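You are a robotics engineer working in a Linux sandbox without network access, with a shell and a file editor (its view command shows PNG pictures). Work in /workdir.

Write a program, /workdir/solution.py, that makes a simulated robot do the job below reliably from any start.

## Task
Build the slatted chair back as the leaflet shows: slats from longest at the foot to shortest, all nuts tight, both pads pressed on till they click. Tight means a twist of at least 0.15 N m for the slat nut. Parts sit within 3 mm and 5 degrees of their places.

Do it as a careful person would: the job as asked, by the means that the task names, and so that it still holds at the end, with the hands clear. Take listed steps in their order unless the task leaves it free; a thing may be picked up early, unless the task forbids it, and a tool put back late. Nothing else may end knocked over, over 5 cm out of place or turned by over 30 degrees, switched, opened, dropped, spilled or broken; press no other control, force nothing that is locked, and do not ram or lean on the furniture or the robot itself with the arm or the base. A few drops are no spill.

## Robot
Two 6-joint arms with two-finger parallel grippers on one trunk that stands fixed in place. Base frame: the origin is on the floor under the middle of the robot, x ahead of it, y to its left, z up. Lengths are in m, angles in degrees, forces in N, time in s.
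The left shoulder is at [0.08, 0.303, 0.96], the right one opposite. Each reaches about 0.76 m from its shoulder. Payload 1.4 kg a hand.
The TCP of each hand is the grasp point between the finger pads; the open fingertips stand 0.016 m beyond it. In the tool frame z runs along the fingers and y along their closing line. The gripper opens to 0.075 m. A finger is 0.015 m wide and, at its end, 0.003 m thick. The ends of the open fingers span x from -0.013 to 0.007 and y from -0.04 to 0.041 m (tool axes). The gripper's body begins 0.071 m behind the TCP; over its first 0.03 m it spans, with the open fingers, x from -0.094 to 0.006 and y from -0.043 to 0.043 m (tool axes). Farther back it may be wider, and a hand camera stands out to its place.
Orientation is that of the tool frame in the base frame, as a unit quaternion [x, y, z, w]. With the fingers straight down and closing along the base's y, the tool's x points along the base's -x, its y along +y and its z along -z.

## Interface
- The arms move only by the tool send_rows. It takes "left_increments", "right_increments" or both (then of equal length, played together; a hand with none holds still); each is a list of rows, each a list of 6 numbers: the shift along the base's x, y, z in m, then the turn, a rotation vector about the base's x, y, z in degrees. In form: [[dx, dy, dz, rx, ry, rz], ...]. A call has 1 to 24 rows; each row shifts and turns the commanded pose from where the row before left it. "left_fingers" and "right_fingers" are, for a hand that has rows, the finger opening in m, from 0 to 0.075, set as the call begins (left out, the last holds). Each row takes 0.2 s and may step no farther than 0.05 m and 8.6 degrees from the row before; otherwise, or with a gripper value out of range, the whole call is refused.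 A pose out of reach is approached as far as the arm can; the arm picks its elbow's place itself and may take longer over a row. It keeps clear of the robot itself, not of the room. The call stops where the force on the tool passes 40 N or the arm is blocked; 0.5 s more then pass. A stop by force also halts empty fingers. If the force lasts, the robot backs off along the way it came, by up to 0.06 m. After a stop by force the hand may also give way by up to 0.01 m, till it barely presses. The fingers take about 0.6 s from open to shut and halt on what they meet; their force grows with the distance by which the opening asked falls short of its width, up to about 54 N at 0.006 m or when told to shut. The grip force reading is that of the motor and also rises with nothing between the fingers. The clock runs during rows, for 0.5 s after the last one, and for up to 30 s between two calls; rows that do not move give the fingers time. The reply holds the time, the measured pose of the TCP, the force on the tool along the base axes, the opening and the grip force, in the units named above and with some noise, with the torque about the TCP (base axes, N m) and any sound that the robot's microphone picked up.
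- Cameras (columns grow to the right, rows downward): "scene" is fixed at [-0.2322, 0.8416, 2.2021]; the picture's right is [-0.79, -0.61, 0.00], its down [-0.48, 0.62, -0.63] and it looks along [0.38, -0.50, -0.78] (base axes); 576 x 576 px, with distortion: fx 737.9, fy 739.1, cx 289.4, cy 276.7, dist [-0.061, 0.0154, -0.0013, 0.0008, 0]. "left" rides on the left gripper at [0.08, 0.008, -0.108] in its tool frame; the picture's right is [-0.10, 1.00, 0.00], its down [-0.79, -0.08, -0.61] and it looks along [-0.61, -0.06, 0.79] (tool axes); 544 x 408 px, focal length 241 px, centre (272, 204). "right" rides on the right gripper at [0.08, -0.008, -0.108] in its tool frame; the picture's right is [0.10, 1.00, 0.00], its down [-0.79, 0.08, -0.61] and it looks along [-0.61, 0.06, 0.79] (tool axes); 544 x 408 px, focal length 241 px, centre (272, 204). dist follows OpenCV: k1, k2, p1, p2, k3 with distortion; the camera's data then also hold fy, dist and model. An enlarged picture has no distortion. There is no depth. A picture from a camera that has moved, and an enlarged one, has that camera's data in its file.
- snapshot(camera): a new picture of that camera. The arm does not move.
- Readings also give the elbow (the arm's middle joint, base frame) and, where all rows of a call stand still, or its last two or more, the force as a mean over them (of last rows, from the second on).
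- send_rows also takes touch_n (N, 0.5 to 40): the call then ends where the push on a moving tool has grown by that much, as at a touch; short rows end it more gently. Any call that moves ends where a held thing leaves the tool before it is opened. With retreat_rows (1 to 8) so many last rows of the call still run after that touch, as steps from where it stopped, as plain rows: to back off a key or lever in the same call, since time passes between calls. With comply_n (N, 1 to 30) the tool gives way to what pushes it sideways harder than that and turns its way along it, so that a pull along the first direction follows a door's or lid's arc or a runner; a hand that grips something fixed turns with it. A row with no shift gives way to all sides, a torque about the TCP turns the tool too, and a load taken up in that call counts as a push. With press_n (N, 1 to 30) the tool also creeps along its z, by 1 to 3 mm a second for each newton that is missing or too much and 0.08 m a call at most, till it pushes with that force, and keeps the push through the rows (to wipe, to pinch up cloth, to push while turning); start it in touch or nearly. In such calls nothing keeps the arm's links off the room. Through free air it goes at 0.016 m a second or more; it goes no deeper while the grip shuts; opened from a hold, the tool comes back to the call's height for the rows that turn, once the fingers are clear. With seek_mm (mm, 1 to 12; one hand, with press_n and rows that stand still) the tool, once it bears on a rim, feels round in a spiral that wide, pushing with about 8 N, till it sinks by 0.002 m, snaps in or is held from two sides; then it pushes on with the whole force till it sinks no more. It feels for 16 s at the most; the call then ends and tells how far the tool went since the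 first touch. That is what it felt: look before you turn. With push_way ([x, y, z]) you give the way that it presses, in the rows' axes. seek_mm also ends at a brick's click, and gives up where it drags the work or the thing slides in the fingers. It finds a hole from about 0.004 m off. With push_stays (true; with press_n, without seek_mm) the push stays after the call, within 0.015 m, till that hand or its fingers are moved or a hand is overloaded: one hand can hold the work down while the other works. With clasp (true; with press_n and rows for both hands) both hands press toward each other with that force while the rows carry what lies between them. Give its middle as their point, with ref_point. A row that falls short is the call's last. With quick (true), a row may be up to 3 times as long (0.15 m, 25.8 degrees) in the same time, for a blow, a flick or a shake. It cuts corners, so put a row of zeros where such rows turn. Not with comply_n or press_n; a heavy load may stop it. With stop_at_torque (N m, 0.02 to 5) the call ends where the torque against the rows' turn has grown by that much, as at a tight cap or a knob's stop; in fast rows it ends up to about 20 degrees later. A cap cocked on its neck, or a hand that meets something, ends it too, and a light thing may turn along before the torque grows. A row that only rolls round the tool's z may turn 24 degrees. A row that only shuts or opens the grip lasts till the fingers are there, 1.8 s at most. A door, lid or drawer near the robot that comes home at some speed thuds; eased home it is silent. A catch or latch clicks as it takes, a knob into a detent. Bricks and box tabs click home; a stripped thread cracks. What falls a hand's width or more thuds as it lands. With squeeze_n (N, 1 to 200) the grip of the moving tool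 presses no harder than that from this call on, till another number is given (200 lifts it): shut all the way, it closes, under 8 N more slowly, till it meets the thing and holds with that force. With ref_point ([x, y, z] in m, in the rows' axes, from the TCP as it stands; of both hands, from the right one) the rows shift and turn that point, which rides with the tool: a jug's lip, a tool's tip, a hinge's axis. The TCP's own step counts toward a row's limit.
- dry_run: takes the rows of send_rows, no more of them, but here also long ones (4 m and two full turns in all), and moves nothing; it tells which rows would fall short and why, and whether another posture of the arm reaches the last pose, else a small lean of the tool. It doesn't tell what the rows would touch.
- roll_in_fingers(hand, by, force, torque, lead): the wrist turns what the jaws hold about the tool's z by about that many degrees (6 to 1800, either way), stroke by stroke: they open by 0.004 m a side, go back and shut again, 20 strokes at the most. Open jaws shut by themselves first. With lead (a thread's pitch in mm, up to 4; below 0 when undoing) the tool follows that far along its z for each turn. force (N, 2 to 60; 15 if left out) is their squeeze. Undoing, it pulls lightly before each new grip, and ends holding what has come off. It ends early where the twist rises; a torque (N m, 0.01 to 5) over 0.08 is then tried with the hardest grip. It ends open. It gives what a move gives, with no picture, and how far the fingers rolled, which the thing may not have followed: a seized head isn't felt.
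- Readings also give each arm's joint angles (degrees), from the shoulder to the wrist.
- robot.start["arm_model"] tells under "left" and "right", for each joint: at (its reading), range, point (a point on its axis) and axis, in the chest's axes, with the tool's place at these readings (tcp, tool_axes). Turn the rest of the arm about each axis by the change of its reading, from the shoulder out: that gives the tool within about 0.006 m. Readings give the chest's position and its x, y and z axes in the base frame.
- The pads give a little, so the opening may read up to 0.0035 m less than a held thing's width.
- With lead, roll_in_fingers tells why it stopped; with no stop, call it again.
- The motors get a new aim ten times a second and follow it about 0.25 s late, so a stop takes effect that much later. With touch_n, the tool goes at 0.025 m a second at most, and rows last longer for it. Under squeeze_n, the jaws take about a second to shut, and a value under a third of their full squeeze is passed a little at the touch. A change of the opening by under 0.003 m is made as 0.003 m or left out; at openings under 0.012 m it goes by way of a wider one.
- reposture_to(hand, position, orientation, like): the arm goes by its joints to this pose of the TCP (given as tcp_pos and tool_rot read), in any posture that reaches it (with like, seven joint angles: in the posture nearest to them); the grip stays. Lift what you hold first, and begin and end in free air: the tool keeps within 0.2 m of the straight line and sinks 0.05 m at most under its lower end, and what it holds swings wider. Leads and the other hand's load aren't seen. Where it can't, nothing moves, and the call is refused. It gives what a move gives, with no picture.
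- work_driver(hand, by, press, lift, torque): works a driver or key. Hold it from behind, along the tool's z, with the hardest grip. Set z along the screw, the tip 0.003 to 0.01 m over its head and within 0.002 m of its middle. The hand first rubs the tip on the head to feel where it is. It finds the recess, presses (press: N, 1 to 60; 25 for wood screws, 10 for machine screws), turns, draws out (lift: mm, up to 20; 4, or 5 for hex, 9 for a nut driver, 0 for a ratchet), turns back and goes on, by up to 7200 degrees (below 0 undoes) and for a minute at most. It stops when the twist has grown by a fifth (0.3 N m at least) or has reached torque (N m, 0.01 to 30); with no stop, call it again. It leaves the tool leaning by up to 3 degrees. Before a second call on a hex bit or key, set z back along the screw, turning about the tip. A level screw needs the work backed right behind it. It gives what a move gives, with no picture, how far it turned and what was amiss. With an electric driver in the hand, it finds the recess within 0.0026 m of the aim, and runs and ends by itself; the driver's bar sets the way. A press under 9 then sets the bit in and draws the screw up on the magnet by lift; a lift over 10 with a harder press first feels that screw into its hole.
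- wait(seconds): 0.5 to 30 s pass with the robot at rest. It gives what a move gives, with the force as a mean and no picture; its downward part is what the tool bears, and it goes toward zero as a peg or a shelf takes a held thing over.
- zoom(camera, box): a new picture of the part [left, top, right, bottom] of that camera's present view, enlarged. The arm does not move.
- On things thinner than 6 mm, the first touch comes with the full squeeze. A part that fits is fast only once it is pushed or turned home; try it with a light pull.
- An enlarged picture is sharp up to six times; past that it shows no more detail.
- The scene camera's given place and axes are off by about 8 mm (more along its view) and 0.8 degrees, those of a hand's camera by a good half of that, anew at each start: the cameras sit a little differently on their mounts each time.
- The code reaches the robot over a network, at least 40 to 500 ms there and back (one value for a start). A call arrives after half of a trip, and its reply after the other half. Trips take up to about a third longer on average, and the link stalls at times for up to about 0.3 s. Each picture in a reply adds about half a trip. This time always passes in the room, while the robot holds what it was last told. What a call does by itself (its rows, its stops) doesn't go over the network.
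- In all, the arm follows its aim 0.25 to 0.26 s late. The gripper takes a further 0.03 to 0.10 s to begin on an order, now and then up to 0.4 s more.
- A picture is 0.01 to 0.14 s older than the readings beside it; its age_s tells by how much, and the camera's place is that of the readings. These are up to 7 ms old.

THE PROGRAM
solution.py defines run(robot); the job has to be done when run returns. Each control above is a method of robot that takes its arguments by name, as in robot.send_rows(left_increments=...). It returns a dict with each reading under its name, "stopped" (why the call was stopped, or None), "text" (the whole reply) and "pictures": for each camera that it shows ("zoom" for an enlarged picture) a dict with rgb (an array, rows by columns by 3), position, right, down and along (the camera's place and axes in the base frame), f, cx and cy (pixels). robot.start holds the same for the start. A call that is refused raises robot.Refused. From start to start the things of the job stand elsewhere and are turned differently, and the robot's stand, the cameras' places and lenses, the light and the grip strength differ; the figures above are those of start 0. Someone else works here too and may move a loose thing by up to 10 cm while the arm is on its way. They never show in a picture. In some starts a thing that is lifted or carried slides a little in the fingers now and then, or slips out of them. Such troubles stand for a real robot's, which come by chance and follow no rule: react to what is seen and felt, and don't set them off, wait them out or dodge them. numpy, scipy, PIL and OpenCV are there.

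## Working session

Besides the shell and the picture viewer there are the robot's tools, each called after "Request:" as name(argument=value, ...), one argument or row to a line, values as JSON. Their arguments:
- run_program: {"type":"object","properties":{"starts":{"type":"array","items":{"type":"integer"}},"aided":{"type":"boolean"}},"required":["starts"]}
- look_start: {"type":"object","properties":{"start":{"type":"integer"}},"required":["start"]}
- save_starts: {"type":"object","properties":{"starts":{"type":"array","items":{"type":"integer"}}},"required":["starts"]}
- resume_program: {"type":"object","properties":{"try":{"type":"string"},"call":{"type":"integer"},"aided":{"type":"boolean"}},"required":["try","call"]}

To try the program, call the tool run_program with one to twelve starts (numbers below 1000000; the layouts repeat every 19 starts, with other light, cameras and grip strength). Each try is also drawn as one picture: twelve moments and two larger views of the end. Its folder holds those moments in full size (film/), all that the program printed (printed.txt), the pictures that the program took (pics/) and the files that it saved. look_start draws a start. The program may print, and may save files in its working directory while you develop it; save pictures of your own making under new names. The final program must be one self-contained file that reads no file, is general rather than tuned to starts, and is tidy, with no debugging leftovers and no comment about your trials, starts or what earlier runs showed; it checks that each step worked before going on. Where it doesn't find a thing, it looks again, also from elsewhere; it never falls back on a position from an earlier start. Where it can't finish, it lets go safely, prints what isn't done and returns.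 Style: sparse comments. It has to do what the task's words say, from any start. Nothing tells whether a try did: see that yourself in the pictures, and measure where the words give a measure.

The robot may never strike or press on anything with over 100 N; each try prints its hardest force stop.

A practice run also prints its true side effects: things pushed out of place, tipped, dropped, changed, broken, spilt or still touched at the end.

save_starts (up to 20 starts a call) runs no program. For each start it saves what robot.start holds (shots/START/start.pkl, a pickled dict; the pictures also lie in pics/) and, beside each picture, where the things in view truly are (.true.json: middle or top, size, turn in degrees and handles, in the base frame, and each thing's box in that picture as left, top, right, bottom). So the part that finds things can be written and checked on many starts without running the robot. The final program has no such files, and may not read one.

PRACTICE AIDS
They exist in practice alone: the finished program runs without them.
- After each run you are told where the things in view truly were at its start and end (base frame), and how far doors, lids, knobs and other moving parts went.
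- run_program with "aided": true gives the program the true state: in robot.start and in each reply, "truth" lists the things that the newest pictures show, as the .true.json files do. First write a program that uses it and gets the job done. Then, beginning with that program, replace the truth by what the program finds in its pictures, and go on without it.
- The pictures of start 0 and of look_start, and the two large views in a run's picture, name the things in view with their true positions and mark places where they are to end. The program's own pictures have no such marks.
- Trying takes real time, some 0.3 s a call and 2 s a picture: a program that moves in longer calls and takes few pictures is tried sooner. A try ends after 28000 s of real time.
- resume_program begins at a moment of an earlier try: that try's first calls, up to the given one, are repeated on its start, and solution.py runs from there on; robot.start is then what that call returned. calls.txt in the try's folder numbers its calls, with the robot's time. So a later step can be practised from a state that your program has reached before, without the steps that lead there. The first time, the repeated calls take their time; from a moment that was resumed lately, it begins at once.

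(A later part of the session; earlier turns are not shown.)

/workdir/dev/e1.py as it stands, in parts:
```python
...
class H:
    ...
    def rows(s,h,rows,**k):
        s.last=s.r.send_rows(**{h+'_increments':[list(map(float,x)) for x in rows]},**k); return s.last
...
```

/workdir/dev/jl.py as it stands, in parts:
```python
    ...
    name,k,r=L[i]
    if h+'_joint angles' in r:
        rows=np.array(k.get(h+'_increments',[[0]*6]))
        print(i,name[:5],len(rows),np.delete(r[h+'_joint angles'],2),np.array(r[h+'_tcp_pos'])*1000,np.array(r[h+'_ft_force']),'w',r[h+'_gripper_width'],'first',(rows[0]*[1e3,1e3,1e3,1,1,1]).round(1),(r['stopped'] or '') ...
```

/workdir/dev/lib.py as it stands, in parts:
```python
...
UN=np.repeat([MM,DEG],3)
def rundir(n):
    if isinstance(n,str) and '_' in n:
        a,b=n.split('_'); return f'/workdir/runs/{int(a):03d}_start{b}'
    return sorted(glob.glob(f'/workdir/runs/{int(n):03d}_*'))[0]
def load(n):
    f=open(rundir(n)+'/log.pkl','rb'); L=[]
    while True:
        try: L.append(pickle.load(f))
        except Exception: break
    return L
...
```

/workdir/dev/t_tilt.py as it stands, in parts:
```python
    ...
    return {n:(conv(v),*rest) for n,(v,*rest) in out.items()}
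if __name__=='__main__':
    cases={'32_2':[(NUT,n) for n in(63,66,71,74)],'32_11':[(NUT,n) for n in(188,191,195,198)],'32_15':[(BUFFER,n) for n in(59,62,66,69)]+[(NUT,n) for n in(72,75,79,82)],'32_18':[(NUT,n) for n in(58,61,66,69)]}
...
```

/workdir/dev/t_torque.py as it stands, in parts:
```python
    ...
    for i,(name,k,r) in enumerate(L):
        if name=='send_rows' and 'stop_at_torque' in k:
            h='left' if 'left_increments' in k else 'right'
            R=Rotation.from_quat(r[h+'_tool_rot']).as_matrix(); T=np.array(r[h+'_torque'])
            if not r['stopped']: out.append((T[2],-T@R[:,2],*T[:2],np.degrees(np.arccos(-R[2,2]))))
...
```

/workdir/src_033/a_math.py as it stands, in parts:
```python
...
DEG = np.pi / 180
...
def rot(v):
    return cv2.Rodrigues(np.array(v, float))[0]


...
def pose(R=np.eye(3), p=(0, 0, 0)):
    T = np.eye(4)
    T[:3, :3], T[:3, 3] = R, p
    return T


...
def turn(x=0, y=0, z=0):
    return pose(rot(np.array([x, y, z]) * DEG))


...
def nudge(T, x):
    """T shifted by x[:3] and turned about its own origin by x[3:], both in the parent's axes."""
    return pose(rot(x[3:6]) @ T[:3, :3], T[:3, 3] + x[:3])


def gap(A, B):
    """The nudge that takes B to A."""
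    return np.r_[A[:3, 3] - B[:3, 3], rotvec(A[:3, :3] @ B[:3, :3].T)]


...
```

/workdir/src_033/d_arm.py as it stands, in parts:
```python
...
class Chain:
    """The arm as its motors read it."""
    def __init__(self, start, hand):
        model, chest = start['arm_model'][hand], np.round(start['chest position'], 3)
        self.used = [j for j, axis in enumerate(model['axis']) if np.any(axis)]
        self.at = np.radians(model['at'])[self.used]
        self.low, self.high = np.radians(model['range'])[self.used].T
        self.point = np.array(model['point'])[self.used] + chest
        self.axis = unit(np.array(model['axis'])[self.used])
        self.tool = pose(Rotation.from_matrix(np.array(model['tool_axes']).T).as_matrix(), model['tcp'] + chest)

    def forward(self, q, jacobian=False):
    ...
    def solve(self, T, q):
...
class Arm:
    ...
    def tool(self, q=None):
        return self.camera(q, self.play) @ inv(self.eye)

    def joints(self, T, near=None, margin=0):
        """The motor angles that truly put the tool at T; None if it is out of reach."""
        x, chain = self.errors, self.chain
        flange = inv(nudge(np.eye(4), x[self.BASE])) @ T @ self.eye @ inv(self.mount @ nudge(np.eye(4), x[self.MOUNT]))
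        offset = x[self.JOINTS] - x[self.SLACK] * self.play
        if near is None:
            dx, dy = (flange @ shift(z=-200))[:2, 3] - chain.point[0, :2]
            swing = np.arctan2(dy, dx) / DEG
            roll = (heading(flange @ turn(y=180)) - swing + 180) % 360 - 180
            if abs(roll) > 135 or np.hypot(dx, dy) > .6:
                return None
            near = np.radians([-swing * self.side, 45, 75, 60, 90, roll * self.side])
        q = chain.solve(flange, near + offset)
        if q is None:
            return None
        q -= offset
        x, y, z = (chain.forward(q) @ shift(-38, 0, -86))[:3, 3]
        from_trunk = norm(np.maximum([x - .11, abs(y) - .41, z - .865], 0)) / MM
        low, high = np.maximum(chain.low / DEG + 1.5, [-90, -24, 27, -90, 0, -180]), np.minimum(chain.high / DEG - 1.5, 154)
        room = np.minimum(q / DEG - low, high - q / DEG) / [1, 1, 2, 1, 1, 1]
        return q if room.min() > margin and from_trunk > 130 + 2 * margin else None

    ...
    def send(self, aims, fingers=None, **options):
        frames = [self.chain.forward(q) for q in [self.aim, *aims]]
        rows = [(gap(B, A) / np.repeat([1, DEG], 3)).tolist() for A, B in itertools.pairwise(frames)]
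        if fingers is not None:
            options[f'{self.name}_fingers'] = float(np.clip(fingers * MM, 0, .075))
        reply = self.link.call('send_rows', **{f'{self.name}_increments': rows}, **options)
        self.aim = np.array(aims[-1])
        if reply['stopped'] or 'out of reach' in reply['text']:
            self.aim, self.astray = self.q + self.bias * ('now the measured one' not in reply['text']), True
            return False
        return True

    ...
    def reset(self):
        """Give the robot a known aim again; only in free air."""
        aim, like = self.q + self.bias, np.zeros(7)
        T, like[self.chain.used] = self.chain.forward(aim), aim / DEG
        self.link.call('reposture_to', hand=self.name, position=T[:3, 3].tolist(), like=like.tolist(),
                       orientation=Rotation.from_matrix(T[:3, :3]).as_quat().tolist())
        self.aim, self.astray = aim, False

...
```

View /workdir/tmp/a.png

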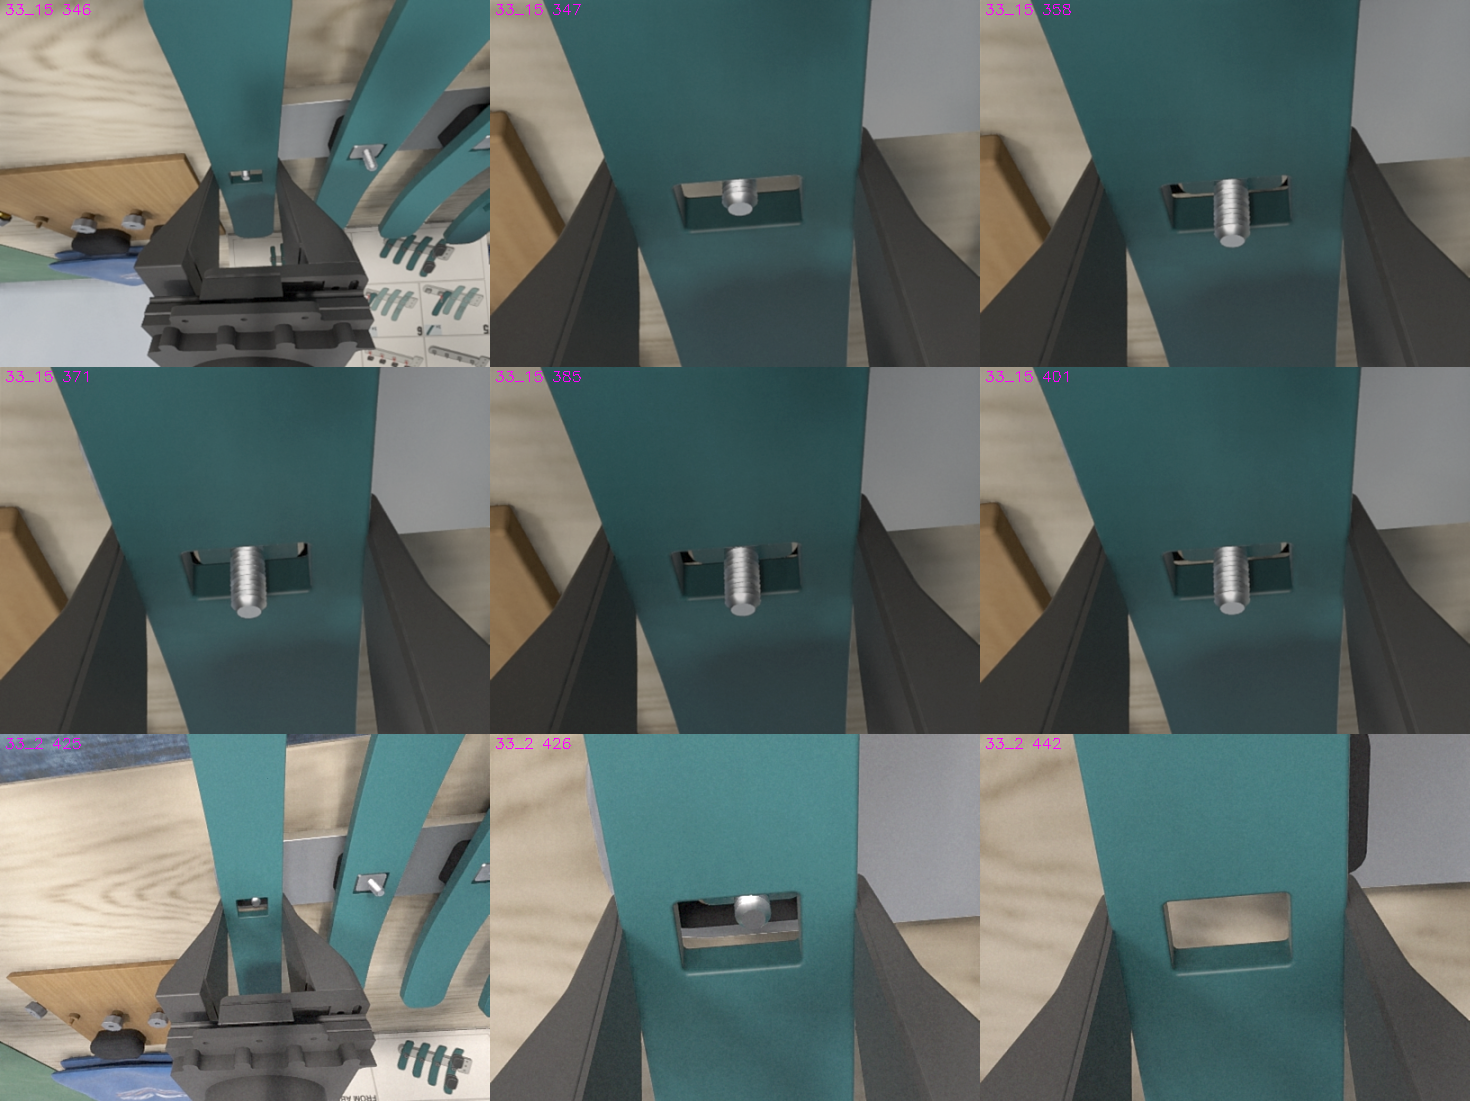

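```bash
cd /workdir/dev; cat > cmd.py <<'E'
"""cmd.py run hand a b: integrated command less reading, in joint space"""
from lib import *
def commands(run,h):
    L=load(run); ch=Chain(L[0][2],h); C=None; out={}
    for i,(name,k,r) in enumerate(L):
        if h+'_joint angles' not in r: continue
        q=np.radians(r[h+'_joint angles'])[ch.used]; M=pose(Rotation.from_quat(r[h+'_tool_rot']).as_matrix(),r[h+'_tcp_pos'])
        if name=='reposture_to' and k['hand']==h: C=pose(Rotation.from_quat(k['orientation']).as_matrix(),k['position'])
        if name=='send_rows' and h+'_increments' in k and C is not None:
            for row in k[h+'_increments']: C=nudge(C,np.array(row)*np.repeat([1,DEG],3))
            if r['stopped'] or 'out of reach' in r['text']: C=M if 'now the measured one' in r['text'] else None
        a=None if C is None else ch.solve(C,q)
        out[i]=(name,q,a,k)
    return out
if __name__=='__main__':
    O=commands(sys.argv[1],sys.argv[2])
    print('resets',[i for i,o in O.items() if o[0]=='reposture_to' and o[3]['hand']==sys.argv[2]])
    for i in range(int(sys.argv[3]),int(sys.argv[4])+1):
        if i in O: print(i,O[i][0][:5],O[i][1]/DEG,None if O[i][2] is None else (O[i][2]-O[i][1])/DEG)
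E
python3 cmd.py 33_9 right 858 887 | cut -c1-200; python3 cmd.py 33_11 right 703 706;  python3 cmd.py 33_2 left 424 425; python3 cmd.py 33_15 left 345 346
```

```text
resets [895, 1006, 1054, 1072, 1088, 1102, 1117, 1131, 1145]
858 send_ [47.9 54.2 65.5 59.  89.5 -0.6] None
859 send_ [48.  53.7 66.4 58.1 89.6 -0.6] None
860 send_ [47.9 53.3 67.2 57.4 89.6 -0.6] None
861 send_ [48.  52.9 67.9 56.8 89.6 -0.6] None
862 send_ [48.  52.7 68.2 56.5 89.6 -0.6] None
863 send_ [48.  52.5 68.6 56.1 89.6 -0.6] None
864 send_ [48.  52.2 69.2 55.5 89.6 -0.6] None
865 send_ [47.9 51.6 70.1 54.6 89.6 -0.6] None
866 send_ [48.1 55.9 62.5 61.7 89.6 -1.1] None
869 send_ [48.  56.8 62.3 62.5 89.6 -1.2] None
870 send_ [47.9 54.2 60.9 66.6 89.6 -1.4] None
873 send_ [ 51.9  49.5  70.3  62.9  86.9 -67.3] None
874 send_ [  51.8   44.2   79.2   61.    85.8 -114.3] None
876 send_ [  52.    45.7   83.1   56.    85.9 -114. ] None
877 send_ [  51.2   45.8   82.6   56.8   84.2 -114.2] None
878 send_ [  50.7   45.9   81.9   57.9   82.2 -114.4] None
879 send_ [  50.2   46.    81.3   58.8   80.9 -114.6] None
880 send_ [  49.6   46.    80.7   59.6   79.7 -114.9] None
881 send_ [  49.2   46.1   79.9   60.9   77.9 -115. ] None
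882 send_ [  48.6   46.2   79.    62.    76.7 -115.1] None
883 send_ [  48.1   46.2   78.3   63.    75.3 -115.3] None
884 send_ [  47.5   46.3   77.3   64.5   73.7 -115.5] None
885 send_ [  47.    46.4   76.3   65.8   72.4 -115.6] None
886 send_ [  46.9   46.6   75.3   65.5   72.2 -117. ] None
887 send_ [  46.8   49.6   75.3   64.6   72.3 -117.2] None
resets [765, 816, 834, 854, 898, 1039, 1190, 1218, 1232]
703 send_ [51.7 49.7 68.2 47.6 89.2  7.6] None
704 send_ [ 56.2  50.9  67.4  54.1  87.2 -60.5] None
705 send_ [  56.4   47.4   72.8   56.6   85.9 -109.2] None
resets [617, 681, 698, 713, 726, 739, 752, 768, 778, 1447]
424 send_ [49.7 65.6 46.  69.7 90.9 53.1] None
resets [785, 802, 817, 834, 861, 873]
345 send_ [ 60.2  64.6  46.7  57.3 106.3  58.9] None
```

```bash
cd /workdir/dev; python3 - <<'E' | cut -c1-200 | head -70
from lib import *
for run in ('33_9','33_15'):
  for l in open(rundir(run)+'/checkpoints.txt'):
    st=eval(l,{'nan':np.nan,'inf':np.inf})
    if st['name'].startswith(('insert','pull')):
        print(run,st['n'],st['name'][7:].ljust(16),*[np.array(a['bias'][1])/DEG for a in st['arms']],'lagR',np.array(st['arms'][1]['lag'][1])/DEG)
  L=load(run); r=L[0][2]
  for h in('left','right'):
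    ch=Chain(r,h); print(h,r[h+'_tcp_pos'],r[h+'_tool_rot'],ch.tool[:3,3],gap(ch.tool,pose(p=ch.tool[:3,3])@turn(y=180))/UN)
E
```

```text
33_9 54                  [ 0.    0.11 -0.25 -0.04 -0.    0.02] [ 0.02  0.12 -0.1  -0.18  0.15  0.2 ] lagR [0.13 1.2  1.   0.7  0.72 0.71]
33_9 101 buffer 1         [ 0.06  0.2  -0.43  0.13  0.04 -0.04] [ 0.09  0.04  0.09 -0.26  0.09  0.09] lagR [0.13 1.05 0.75 0.57 0.64 0.62]
33_9 138 buffer 2         [ 0.06  0.12 -0.2  -0.03  0.01 -0.03] [ 0.08  0.12  0.11 -0.23  0.13  0.1 ] lagR [0.12 1.01 0.75 0.58 0.63 0.62]
33_9 182 buffer 3         [ 0.04  0.23 -0.43  0.12  0.01 -0.01] [ 0.03 -0.    0.12 -0.29  0.09  0.09] lagR [0.15 0.93 0.76 0.58 0.6  0.61]
33_9 216 buffer 4         [ 0.04  0.23 -0.43  0.12  0.01 -0.01] [ 0.18  0.19 -0.01 -0.31  0.05  0.09] lagR [0.16 0.9  0.73 0.6  0.57 0.62]
33_9 261 extra long slat  [ 0.13  0.21 -0.35  0.03 -0.    0.03] [ 0.17  0.26 -0.04 -0.26 -0.01  0.13] lagR [0.16 0.89 0.7  0.56 0.59 0.62]
33_9 294 long slat        [ 0.09 -0.01 -0.12  0.04 -0.02 -0.03] [ 0.17  0.26 -0.04 -0.26 -0.01  0.13] lagR [0.16 0.89 0.7  0.56 0.59 0.62]
33_9 324 medium slat      [ 0.08  0.09 -0.2   0.08  0.06  0.03] [ 0.17  0.26 -0.04 -0.26 -0.01  0.13] lagR [0.16 0.89 0.7  0.56 0.59 0.62]
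33_9 360 short slat       [-0.05  0.23 -0.3   0.07  0.11 -0.07] [ 0.17  0.26 -0.04 -0.26 -0.01  0.13] lagR [0.16 0.89 0.7  0.56 0.59 0.62]
33_9 393 nut 1            [-0.06  0.2  -0.34  0.09  0.22 -0.1 ] [ 0.24  0.26  0.04 -0.37 -0.02  0.14] lagR [0.18 0.86 0.67 0.62 0.59 0.62]
33_9 690 nut 2            [-0.09 -0.14 -0.16  0.03 -0.15 -0.  ] [ 0.23  1.15 -0.78  0.43 -0.49 -0.14] lagR [0.2  0.93 0.55 0.41 0.57 0.59]
33_9 846 nut 3            [-0.09 -0.2  -0.02  0.07  0.12  0.07] [ 0.17  2.08 -2.02  1.1  -0.77 -0.24] lagR [0.18 1.1  0.45 0.41 0.5  0.66]
33_9 1160 nut 4            [-0.09 -0.2  -0.02  0.07  0.12  0.07] [-0.05 -0.02 -0.26  0.03 -0.14 -0.02] lagR [0.18 1.24 0.91 0.65 0.36 0.68]
33_9 1288 pad 1            [-0.08  0.14 -0.43  0.16  0.06 -0.08] [ 0.02 -0.4   0.37 -0.26 -0.14 -0.24] lagR [0.12 1.21 0.75 0.52 0.41 0.66]
33_9 1357 pad 2            [-0.2   0.17 -0.33 -0.07 -0.05 -0.12] [-0.03 -0.07 -0.08  0.1  -0.08 -0.31] lagR [0.1  1.12 0.77 0.52 0.45 0.61]
33_9 1400 pad 2            [-0.09  0.43 -0.68  0.23  0.1  -0.09] [ 0.08 -0.54  0.51 -0.56  0.13 -0.4 ] lagR [0.11 0.88 0.58 0.62 0.55 0.6 ]
left [0.2954, 0.154, 0.9983] [0.004, 1.0, -0.004, -0.003] [0.3  0.15 1.  ] [ 0.    0.    0.   -0.54  0.31 -0.35]
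right [0.3071, -0.1233, 0.958] [-0.007, 1.0, 0.004, -0.004] [ 0.31 -0.12  0.96] [0.   0.   0.   0.5  0.44 0.78]
33_15 54                  [-0.02  0.17 -0.29  0.03  0.15  0.07] [ 0.01 -0.03  0.03 -0.24  0.04  0.02] lagR [0.26 0.95 0.75 0.48 0.64 0.52]
33_15 83 buffer 1         [ 0.06  0.11 -0.22  0.04  0.24  0.03] [ 0.04 -0.06  0.05 -0.18 -0.04  0.  ] lagR [0.28 0.89 0.76 0.5  0.61 0.52]
33_15 114 buffer 2         [ 0.06  0.11 -0.22  0.04  0.24  0.03] [ 0.07 -0.1   0.09 -0.18 -0.04 -0.02] lagR [0.29 0.89 0.67 0.46 0.54 0.53]
33_15 147 buffer 3         [ 0.06  0.11 -0.22  0.04  0.24  0.03] [ 0.03 -0.2   0.21 -0.17 -0.05 -0.07] lagR [0.29 0.85 0.68 0.45 0.52 0.53]
33_15 202 buffer 4         [ 0.06  0.11 -0.22  0.04  0.24  0.03] [ 0.15 -0.29  0.29 -0.27  0.01  0.16] lagR [0.27 0.87 0.72 0.57 0.51 0.51]
33_15 237 extra long slat  [ 0.11  0.01 -0.22  0.1   0.26 -0.02] [ 0.15 -0.21  0.23 -0.18  0.01  0.2 ] lagR [0.25 0.92 0.63 0.48 0.51 0.5 ]
33_15 275 long slat        [-0.12 -0.02 -0.16  0.17  0.25 -0.04] [ 0.15 -0.21  0.23 -0.18  0.01  0.2 ] lagR [0.25 0.92 0.63 0.48 0.51 0.5 ]
33_15 308 medium slat      [-0.06  0.01 -0.2   0.19  0.03 -0.11] [ 0.15 -0.21  0.23 -0.18  0.01  0.2 ] lagR [0.25 0.92 0.63 0.48 0.51 0.5 ]
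33_15 339 short slat       [-0.12  0.09 -0.3   0.14 -0.02 -0.11] [ 0.15 -0.21  0.23 -0.18  0.01  0.2 ] lagR [0.25 0.92 0.63 0.48 0.51 0.5 ]
33_15 463 short slat       [ 0.01 -0.67 -0.15 -0.04  0.2  -0.09] [ 0.15 -0.21  0.23 -0.18  0.01  0.2 ] lagR [0.25 0.92 0.63 0.48 0.51 0.5 ]
33_15 571 short slat       [ 0.01 -0.9  -0.   -0.09  0.26 -0.03] [ 0.15 -0.21  0.23 -0.18  0.01  0.2 ] lagR [0.25 0.92 0.63 0.48 0.51 0.5 ]
33_15 690 short slat       [ 0.07 -1.08  0.12 -0.34  0.31  0.  ] [ 0.15 -0.21  0.23 -0.18  0.01  0.2 ] lagR [0.25 0.92 0.63 0.48 0.51 0.5 ]
33_15 725 nut 1            [ 0.07 -1.18  0.76 -0.69  0.37  0.06] [ 0.1  -0.15  0.19 -0.07 -0.01  0.07] lagR [0.22 0.84 0.7  0.52 0.52 0.49]
33_15 890 nut 2            [-0.18 -0.31  0.12 -0.09  0.15  0.01] [ 0.1   0.39 -0.53  0.66  0.05  0.15] lagR [0.23 0.94 0.66 0.45 0.49 0.49]
33_15 1023 nut 3            [-0.18 -0.31  0.12 -0.09  0.15  0.01] [ 0.32  0.12 -0.11  0.06  0.2   0.22] lagR [0.44 0.98 0.78 0.56 0.5  0.4 ]
33_15 1154 nut 4            [-0.18 -0.31  0.12 -0.09  0.15  0.01] [ 0.04  0.04 -0.27  0.05  0.02 -0.01] lagR [0.38 1.02 0.81 0.53 0.51 0.52]
33_15 1296 pad 1            [-0.18 -0.31  0.12 -0.09  0.15  0.01] [-0.07  0.   -0.27  0.16 -0.04 -0.12] lagR [0.34 1.   0.72 0.47 0.51 0.55]
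33_15 1361 pad 2            [-0.12 -0.16 -0.11 -0.07  0.13  0.02] [-0.01  0.18 -0.16 -0.02 -0.02 -0.01] lagR [0.34 1.02 0.77 0.54 0.54 0.58]
left [0.2967, 0.4058, 0.9553] [-0.006, 1.0, 0.004, -0.008] [0.3  0.41 0.96] [0.   0.   0.   0.43 0.94 0.66]
right [0.3122, -0.2884, 1.0066] [-0.001, 1.0, 0.004, -0.001] [ 0.31 -0.29  1.01] [0.   0.   0.   0.49 0.14 0.07]
```

```bash
cd /workdir/dev; sed -i 's/ch=Chain(L\[0\]\[2\],h); C=None/ch=Chain(L[0][2],h); C=ch.tool/' cmd.py; python3 - <<'E' | cut -c1-170 | head -90
from cmd import *
E
mv cmd.py cmds.py; python3 - <<'E' | cut -c1-170 | head -70
from cmds import *
O=commands('33_9','right'); L=load('33_9')
for i in list(range(385,400))+list(range(670,880)):
    if i in O and 'right_increments' in O[i][3] and len(O[i][3]['right_increments'])>3:
        k=O[i][3]; print(i,len(k['right_increments']),''.join(x[0] for x in k if x not in('right_increments',)),O[i][1].round(1)/DEG*0+(O[i][1]/DEG).round(0),None if O[i][2] is None else (O[i][2]-O[i][1])/DEG,np.array(L[i][2]['right_ft_force']))
E
```

```text
385 15 r [ 16.  22. 118.  16.  95.   7.] [ 0.53  0.95 -0.68 -1.17  0.8   0.77] [-1.1 -0.6  0.5]
388 5 r [ 16.  26. 121.  10.  96.   8.] [ 0.53  0.87  0.51 -1.04  0.38  0.75] [ 0.5 -0.9  0.5]
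389 7  [ 16.  29. 122.   6.  96.   8.] [ 0.42  1.21  0.75 -1.14 -0.64  0.61] [ 0.1 -0.2  1. ]
391 7  [ 16.  21. 118.  16.  96.   8.] [ 0.1  -0.52 -0.25  0.25 -0.63 -0.47] [ 0.1  0.7 -0.8]
394 20  [60. 63. 42. 50. 98. 12.] [-0.01  1.99 -1.73  0.67 -0.73 -0.52] [-2.5 -4.8 -0.1]
397 5  [60. 63. 42. 49. 97. 11.] [-0.02  1.57 -0.95 -0.65 -0.8  -0.6 ] [-2.7 -3.8 -0.2]
398 5  [60. 63. 44. 48. 96. 10.] [-0.11  1.99 -0.19 -0.44 -0.75 -0.53] [0.6 0.2 0.8]
399 8  [60. 64. 45. 46. 96. 10.] [-0.13  1.69 -0.13 -0.67 -0.66 -0.52] [-0.4 -0.5 -0.3]
670 5 r [ 23.  35. 102.  31.  83. -28.] [ 0.57  2.45 -1.49  1.05 -0.91 -0.82] [0.2 0.1 0.2]
671 7  [ 23.  38. 102.  28.  83. -28.] [ 0.69  2.65 -1.84  0.8  -0.8  -0.81] [-1.2 -0.2  1.2]
675 6  [ 23.  38. 102.  27.  83. -28.] [ 0.25  2.58 -1.27  0.83 -0.14 -0.06] [-1.7 -0.4 -0.2]
678 8  [ 23.  32. 100.  35.  83. -28.] [ 0.11  0.71 -2.1   1.86 -0.13 -0.69] [-0.3 -0.1 -0.1]
679 15 r [ 32. -10. 106.  70. 101.  28.] [ 0.4   0.6  -0.5   0.15 -0.43  0.31] [ 0.6 -0.9 -0.9]
682 15 r [  5.  29. 106.  34.  91.  -2.] [ 0.06  2.08 -1.61  0.18 -1.42 -0.93] [-0.5 -0.7  0.5]
685 5 r [  5.  32. 107.  29.  91.  -2.] [-0.16  1.71  0.01 -0.25 -1.33 -0.84] [ 2.1 -0.2  0.1]
686 6  [  5.  35. 109.  24.  91.  -2.] [-0.02  2.25 -0.26 -0.17 -1.28 -0.82] [0.1 0.3 1.7]
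688 7  [  5.  28. 105.  34.  91.  -2.] [-0.03  0.41 -1.11  0.72 -0.97 -0.67] [ 0.4 -0.4 -0.8]
691 21  [55. 54. 59. 54. 92.  6.] [-0.1   3.39 -3.77  2.16 -1.2  -1.07] [-1.9 -1.7  0.1]
694 5  [54. 54. 59. 53. 91.  5.] [-0.08  2.79 -2.76  0.8  -1.43 -1.24] [-0.6 -0.6  0.1]
695 5  [54. 54. 61. 52. 91.  4.] [-0.38  3.32 -2.56  1.03 -1.82 -1.32] [-0.5 -0.6  0.7]
696 8  [54. 55. 61. 50. 91.  4.] [-0.25  3.   -3.06  1.06 -1.6  -1.29] [-0.6 -1.2 -0.1]
704 4  [54. 54. 64. 46. 91.  4.] [-0.02  0.27 -1.89  1.29 -0.69 -0.32] [ 2.7  2.6 -2.3]
705 8  [54. 55. 63. 48. 91.  4.] [ 0.12  3.56 -3.65  2.35 -1.34 -1.13] [-2.2 -3.5  1.5]
709 8  [54. 54. 60. 52. 91.  4.] [ 0.1   0.04 -3.09  1.84 -0.97 -0.72] [-0.8 -0.2 -1.3]
713 14  [ 14.   6. 129.  41.  93.  12.] [ 0.13  0.29  0.67  0.11 -1.64 -1.1 ] [ 1.4  0.4 -1.1]
714 13  [-56.  29.  94.  59.  92.  -9.] [-0.05  1.69 -0.5   1.68 -0.6  -0.23] [-2.3  1.   0. ]
834 19 r [  1. -14. 108.  78.  83.  -0.] [ 0.74  0.88 -0.04  0.02 -1.27  0.71] [ 0.2  0.4 -0.3]
837 16 r [22. 46. 77. 60. 91. 15.] [ 0.14  3.65 -3.8   1.91 -0.82  0.43] [-2.2 -0.3 -1.2]
840 5 r [22. 48. 80. 55. 91. 15.] [ 0.01  3.58 -2.04  0.75 -1.68  0.49] [ 0.  -0.1  0.3]
841 8  [22. 50. 81. 52. 91. 15.] [-0.12  3.7  -1.93  0.88 -1.77  0.36] [0.7 0.  0.8]
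842 5  [22. 50. 81. 51. 91. 15.] [ 0.11  3.67 -2.61  1.6  -0.86 -0.12] [-0.3  0.2  0.7]
844 7  [22. 44. 78. 59. 91. 15.] [-0.01  1.59 -3.18  1.98 -0.8  -0.85] [-0.2  0.9 -0.8]
847 12  [48. 54. 60. 67. 89. -2.] [-0.03  5.23 -6.37  3.93 -1.2  -0.95] [-2.6 -2.7  0.7]
850 5  [48. 54. 60. 67. 90. -1.] [ 0.07  4.98 -6.53  3.7  -0.31  0.58] [-2.2 -2.3  0.4]
851 5  [48. 55. 60. 66. 90. -1.] [-0.04  5.01 -5.69  2.92 -0.2   0.67] [-1.9 -3.1  0.3]
852 8  [48. 56. 61. 64. 90. -1.] [-0.12  4.78 -5.11  2.56 -0.59  0.25] [-0.8 -1.1  0.7]
865 5  [48. 52. 70. 55. 90. -1.] [ 0.19  1.54 -3.57  2.43 -0.77 -0.16] [ 1.6  2.6 -1.5]
866 17  [48. 56. 63. 62. 90. -1.] [ 0.13  5.86 -6.37  4.39 -0.82 -0.9 ] [-3.3 -2.2  0.9]
870 8  [48. 54. 61. 67. 90. -1.] [-0.04  1.96 -5.19  3.19 -0.81 -0.76] [ 0.5 -0.6 -2.1]
873 13 r [ 52.  50.  70.  63.  87. -67.] [ 1.19  1.1  -2.53  1.52  0.72 -1.35] [ 2.1  2.8 -1.3]
874 12 r [  52.   44.   79.   61.   86. -114.] [ 1.03 -0.34  0.33 -1.24  1.36  0.28] [ 2.1  1.8 -0.3]
876 9  [  52.   46.   83.   56.   86. -114.] [ 1.43  2.8   0.12 -1.73  2.45  1.61] [1.2 0.  3. ]
```

```bash
cd /workdir/dev; python3 - <<'E' | cut -c1-170 | head -90
from cmds import *
O=commands('33_9','right'); L=load('33_9'); ch=Chain(L[0][2],'right'); prev=None
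lag=np.array([.17,1.05,.7,.57,.6,.6])*DEG
for i in sorted(O):
    name,q,a,k=O[i]
    if a is None or i>880: continue
    if 'right_increments' in k and len(k['right_increments'])>5 and prev is not None:
        way=np.sign(q-prev)*(np.abs(q-prev)>1.5*DEG)
        if np.abs(way[1:4]).all():
            F=ch.forward(q+lag*way); e=gap(ch.forward(a),F)/UN; rows=np.array(k['right_increments'])
            if i<60 and i%3: prev=q; continue
            print(i,len(rows),(q/DEG).round(0),'pos',e[:3].round(0),'rot(tool)',(F[:3,:3].T@e[3:]).round(1),L[i][2]['text'].split('\n')[-1][:30] if 'reach' in L[i][2]['text'] else '')
    prev=q
E
```

```text
36 24 [30. 45. 65. 76. 79. 51.] pos [0. 2. 0.] rot(tool) [-0.7  0.3  0.2] 
42 18 [ 64.  23. 105.  47. 115.  61.] pos [0. 3. 1.] rot(tool) [-0.2 -0.4  0.3] 
48 18 [ 40.  -3. 127.  35.  86.   6.] pos [ 0. -0. -2.] rot(tool) [0.2 0.1 0.2] 
57 13 [ 13.  -2. 123.  60.  96.  36.] pos [-2.  1. -3.] rot(tool) [-0.1  0.6 -1.1] 
72 19 [  1. -14. 110.  76.  82.  -0.] pos [6. 1. 5.] rot(tool) [ 0.3 -1.1 -0.2] 
75 12 [  3.  14. 128.  41.  90.  12.] pos [1. 1. 2.] rot(tool) [-0.1 -0.5 -0.2] 
81 8 [  3.  13. 127.  42.  91.  12.] pos [-1.  1. -3.] rot(tool) [-0.2  0.1 -0.5] 
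84 14 [40. 46. 74. 61. 89. 36.] pos [ 2. -1. -1.] rot(tool) [-0.   0.   0.2] 
87 6 [41. 50. 77. 55. 89. 36.] pos [0. 4. 1.] rot(tool) [-0.7  0.1  0.5] 
90 8 [40. 47. 73. 62. 88. 36.] pos [-2. -1. -2.] rot(tool) [-0.1  0.3 -0.5] 
91 20 [-56.  28.  96.  58.  92.  -9.] pos [-0.  5. -5.] rot(tool) [-0.6  2.7 -0.7] 
123 19 [  2. -14. 110.  76.  83.  -0.] pos [ 6. -1.  4.] rot(tool) [ 0.3 -0.9  0.1] 
126 14 [-56.  26.  88.  70.  92.  -9.] pos [-1.  5.  3.] rot(tool) [-0.1  0.9  1.4] 
171 19 [  1. -14. 110.  76.  83.  -0.] pos [6. 1. 4.] rot(tool) [ 0.  -1.2 -0. ] 
180 8 [ -1.  26. 110.  46.  91. -29.] pos [ 0.  0. -1.] rot(tool) [-0.2 -0.3 -0.2] 
183 17 [ 51.  56.  57.  71.  88. -44.] pos [ 1.  0. -1.] rot(tool) [0.2 0.2 0. ] 
202 8 [ 51.  55.  58.  69.  90. -43.] pos [ 2.  1. -2.] rot(tool) [ 0.5  0.1 -0.6] 
205 23 [  2. -14. 110.  76.  83.   0.] pos [5. 0. 3.] rot(tool) [-0.1 -0.9 -0.2] 
208 15 [ 33.  15. 126.  42.  90. -28.] pos [2. 2. 1.] rot(tool) [ 0.3 -0.7 -0.1] 
211 6 [ 33.  22. 129.  32.  90. -28.] pos [2. 2. 0.] rot(tool) [ 1.  -0.3  0.2] 
214 8 [ 33.  14. 126.  42.  90. -28.] pos [ 1. -1. -2.] rot(tool) [ 0.2  0.5 -0.5] 
217 15 [37. 41. 84. 57. 90. 33.] pos [ 1.  0. -1.] rot(tool) [ 0.2 -0.5  0.1] 
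246 8 [37. 42. 83. 57. 89. 33.] pos [-0. -0. -4.] rot(tool) [-0.2  0.5 -0.3] 
382 19 [  2. -13. 110.  76.  83.  -0.] pos [6. 1. 5.] rot(tool) [-0.  -1.1 -0.2] 
385 15 [ 16.  22. 118.  16.  95.   7.] pos [11.  5.  7.] rot(tool) [-0.2 -2.1  0. ] 
391 7 [ 16.  21. 118.  16.  96.   8.] pos [-3.  1. -5.] rot(tool) [-0.6  0.7 -0.6] 
394 20 [60. 63. 42. 50. 98. 12.] pos [-0.  2. -4.] rot(tool) [-1.2  0.3 -1. ] 
473 14 [ 31.   8. 127.  35. 100.  26.] pos [-7.  1. -2.] rot(tool) [-1.1  1.6 -1.6] 
474 13 [-56.  28.  95.  58.  92.  -9.] pos [-3.  4.  0.] rot(tool) [-0.5  1.3 -0.1] 
664 19 [  1. -14. 110.  76.  83.   0.] pos [6. 3. 2.] rot(tool) [-0.8 -0.1 -0.5] 
667 16 [ 23.  32.  99.  37.  83. -27.] pos [ 1.  5. -2.] rot(tool) [-1.1  0.  -0.5] 
678 8 [ 23.  32. 100.  35.  83. -28.] pos [-1.  0. -6.] rot(tool) [-0.9  1.4 -0.6] 
679 15 [ 32. -10. 106.  70. 101.  28.] pos [ 4.  7. -1.] rot(tool) [-1.   0.5 -0.5] 
686 6 [  5.  35. 109.  24.  91.  -2.] pos [ 1.  3. -4.] rot(tool) [-1.3  0.6 -0.8] 
688 7 [  5.  28. 105.  34.  91.  -2.] pos [-2.  2. -7.] rot(tool) [-1.   1.2 -0.6] 
691 21 [55. 54. 59. 54. 92.  6.] pos [ 2.  2. -6.] rot(tool) [-1.1  1.  -1.4] 
713 14 [ 14.   6. 129.  41.  93.  12.] pos [-7.  5. -5.] rot(tool) [-1.8  2.4 -2.1] 
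714 13 [-56.  29.  94.  59.  92.  -9.] pos [-2.  7. -3.] rot(tool) [-0.9  1.8  0.2] 
834 19 [  1. -14. 108.  78.  83.  -0.] pos [ 6.  4. -3.] rot(tool) [-0.7  0.7 -0.4] 
837 16 [22. 46. 77. 60. 91. 15.] pos [-1.  4. -5.] rot(tool) [-0.8  2.3 -0.2] 
844 7 [22. 44. 78. 59. 91. 15.] pos [ 1.  2. -8.] rot(tool) [-0.4  1.7 -0.8] 
847 12 [48. 54. 60. 67. 89. -2.] pos [ 3.  3. -8.] rot(tool) [-0.7  1.8 -0.1] 
866 17 [48. 56. 63. 62. 90. -1.] pos [ -2.   2. -13.] rot(tool) [-0.9  2.9 -1. ] 
873 13 [ 52.  50.  70.  63.  87. -67.] pos [-0.  6. -2.] rot(tool) [-0.5  1.7 -1.7] 
874 12 [  52.   44.   79.   61.   86. -114.] pos [-1.  5. -3.] rot(tool) [-0.3  1.4 -0.2] 
```

```bash
cd /workdir/dev; python3 - <<'E' | cut -c1-230 | head -70
from cmds import *
import collections
O=commands('33_9','right'); L=load('33_9'); ch=Chain(L[0][2],'right')
C=collections.Counter()
for name,k,r in L[1:]:
    for l in r['text'].split('\n'):
        key=re.sub(r'[-\d.]+','#',l)[:90]
        if not re.match(r'(left|right)_|time|chest',key): C[key]+=1
for k,v in C.most_common(12): print(v,k)
for i in list(range(691,710))+list(range(852,867)):
    if i in O:
        name,q,a,k=O[i]; rows=np.array(k['right_increments'])
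        print(i,len(rows),(q/DEG).round(1),((a-q)/DEG).round(1),'first',(rows[0]*[1e3,1e3,1e3,1,1,1]).round(0),L[i][2]['time'],L[i][2]['right_ft_force'])
E
```

```text
580 right joints allow a turn about the tool's z of: [#, #]
488 left joints allow a turn about the tool's z of: [#, #]
225 taken
140 # times; it has an f, cx and cy of its own
10 stopped in row # (left hand): the held thing left the tool; the commanded pose is now the 
6 stopped in row # (right hand): the held thing left the tool; the commanded pose is now the
5 stopped in row # (left hand): the torque grew by the amount asked; the commanded pose is n
2 right hand out of reach, approached as far as the arm can: row # (row #: joint # at its en
2 stopped in row # (right hand): the torque grew by the amount asked; the commanded pose is 
2 heard: snap
691 21 [54.9 54.2 58.9 53.8 92.   5.5] [-0.1  3.4 -3.8  2.2 -1.2 -1.1] first [-2.  0. -2. -1. -0. -1.] 1343.0 [-1.9, -1.7, 0.1]
694 5 [54.3 54.2 58.9 53.1 91.1  4.6] [-0.1  2.8 -2.8  0.8 -1.4 -1.2] first [ 0.  2.  0.  1. -1. -0.] 1346.0 [-0.6, -0.6, 0.1]
695 5 [54.3 54.1 61.1 51.5 91.2  4.4] [-0.4  3.3 -2.6  1.  -1.8 -1.3] first [-5. -7. -7. -1.  1. -0.] 1347.8 [-0.5, -0.6, 0.7]
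696 8 [54.2 54.9 61.  50.2 91.   4.3] [-0.2  3.  -3.1  1.1 -1.6 -1.3] first [-0.  3.  6.  0. -1. -0.] 1350.2 [-0.6, -1.2, -0.1]
699 2 [54.3 54.7 62.1 49.1 90.6  4.3] [ 0.1  1.5 -2.7  2.  -0.1 -0.3] first [-3. 10.  8.  3. -0. -0.] 1352.8 [0.6, 1.3, -0.8]
700 2 [54.4 54.6 62.6 48.5 90.6  4.3] [ 0.   1.5 -2.1  1.5 -0.5 -0.3] first [-2.  8. -3.  2.  1.  1.] 1354.0 [1.1, 1.8, -0.3]
701 2 [54.4 54.6 63.1 47.9 90.6  4.3] [ 0.1  1.4 -2.1  1.4 -0.5 -0.3] first [-2.  6. -1.  2.  1.  0.] 1355.2 [1.3, 1.6, -1.2]
702 2 [54.4 54.6 63.7 47.1 90.6  4.3] [ 0.2  1.4 -2.2  1.7 -0.7 -0.3] first [ 1.  2. -2.  1. -0.  0.] 1356.4 [0.1, 0.9, -0.6]
703 2 [54.4 54.6 64.  46.9 90.6  4.3] [ 0.1  1.4 -1.9  1.1 -0.6 -0.3] first [-3. -5. -3. -1.  1. -0.] 1357.7 [1.2, 2.4, -0.4]
704 4 [54.5 54.5 64.3 46.5 90.7  4.3] [-0.   0.3 -1.9  1.3 -0.7 -0.3] first [ 2.  2.  8.  1. -1. -0.] 1359.3 [2.7, 2.6, -2.3]
705 8 [54.4 55.4 62.5 48.  90.6  4.1] [ 0.1  3.6 -3.7  2.4 -1.3 -1.1] first [ -4.  -3. -16.  -1.   1.   1.] 1361.7 [-2.2, -3.5, 1.5]
708 2 [54.5 55.9 62.4 48.4 90.6  3.9] [ 0.   3.1 -3.6  2.  -1.3 -0.9] first [0. 0. 0. 0. 0. 0.] 1364.2 [-2.0, -2.5, 0.6]
709 8 [54.3 54.5 60.5 52.5 90.6  3.8] [ 0.1  0.  -3.1  1.8 -1.  -0.7] first [ 3.  1. 16.  1. -1. -0.] 1366.7 [-0.8, -0.2, -1.3]
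852 8 [47.9 55.7 60.6 64.  90.2 -0.6] [-0.1  4.8 -5.1  2.6 -0.6  0.2] first [-1. -1. -2.  0. -0.  0.] 1712.5 [-0.8, -1.1, 0.7]
855 2 [47.9 55.5 62.3 62.3 89.7 -0.6] [ 0.1  2.9 -4.4  3.2 -0.3 -0.2] first [-6.  6.  6.  3.  1.  1.] 1714.9 [2.2, 2.9, 0.3]
856 2 [48.  55.4 63.3 61.  89.6 -0.6] [ 0.   2.7 -3.7  2.8 -0.6 -0.2] first [-9. -2. -4.  0.  2. -0.] 1716.1 [2.6, 3.0, 1.3]
857 2 [48.  54.8 64.5 59.9 89.6 -0.6] [ 0.1  3.3 -3.9  2.6 -0.7 -0.2] first [-8. -8. -2. -2.  2.  0.] 1717.3 [2.0, 3.4, 4.0]
858 2 [47.9 54.2 65.5 59.  89.5 -0.6] [ 0.2  3.2 -3.7  2.4 -0.7 -0.2] first [-8. -9.  2. -2.  2. -0.] 1718.5 [2.8, 4.3, 3.3]
859 2 [48.  53.7 66.4 58.1 89.6 -0.6] [ 0.   3.2 -3.6  2.4 -0.8 -0.2] first [ -6. -12.   3.  -3.   1.  -0.] 1719.8 [1.4, 2.5, 1.7]
860 2 [47.9 53.3 67.2 57.4 89.6 -0.6] [ 0.2  3.1 -3.5  2.2 -0.8 -0.1] first [ -6. -12.   3.  -3.   1.   0.] 1721.0 [2.7, 2.9, 4.1]
861 2 [48.  52.9 67.9 56.8 89.6 -0.6] [ 0.   3.  -3.4  2.1 -0.8 -0.2] first [ -6. -12.   3.  -3.   1.   0.] 1722.2 [2.3, 1.5, 2.6]
862 2 [48.  52.7 68.2 56.5 89.6 -0.6] [ 0.1  2.9 -3.   1.8 -0.8 -0.2] first [ -6. -12.   2.  -3.   1.   0.] 1723.4 [1.6, 2.1, 2.4]
863 2 [48.  52.5 68.6 56.1 89.6 -0.6] [ 0.1  2.9 -3.1  1.9 -0.8 -0.2] first [ -6. -13.   3.  -3.   1.   0.] 1724.6 [2.4, 1.9, 1.8]
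864 2 [48.  52.2 69.2 55.5 89.6 -0.6] [ 0.1  3.  -3.3  2.1 -0.8 -0.2] first [ -6. -13.   2.  -3.   1.   0.] 1725.8 [2.1, 2.0, 2.2]
865 5 [47.9 51.6 70.1 54.6 89.6 -0.6] [ 0.2  1.5 -3.6  2.4 -0.8 -0.2] first [ 2.  3.  9.  1. -1. -0.] 1727.7 [1.6, 2.6, -1.5]
866 17 [48.1 55.9 62.5 61.7 89.6 -1.1] [ 0.1  5.9 -6.4  4.4 -0.8 -0.9] first [ -5.  -5. -19.  -2.   2.   1.] 1731.9 [-3.3, -2.2, 0.9]
```

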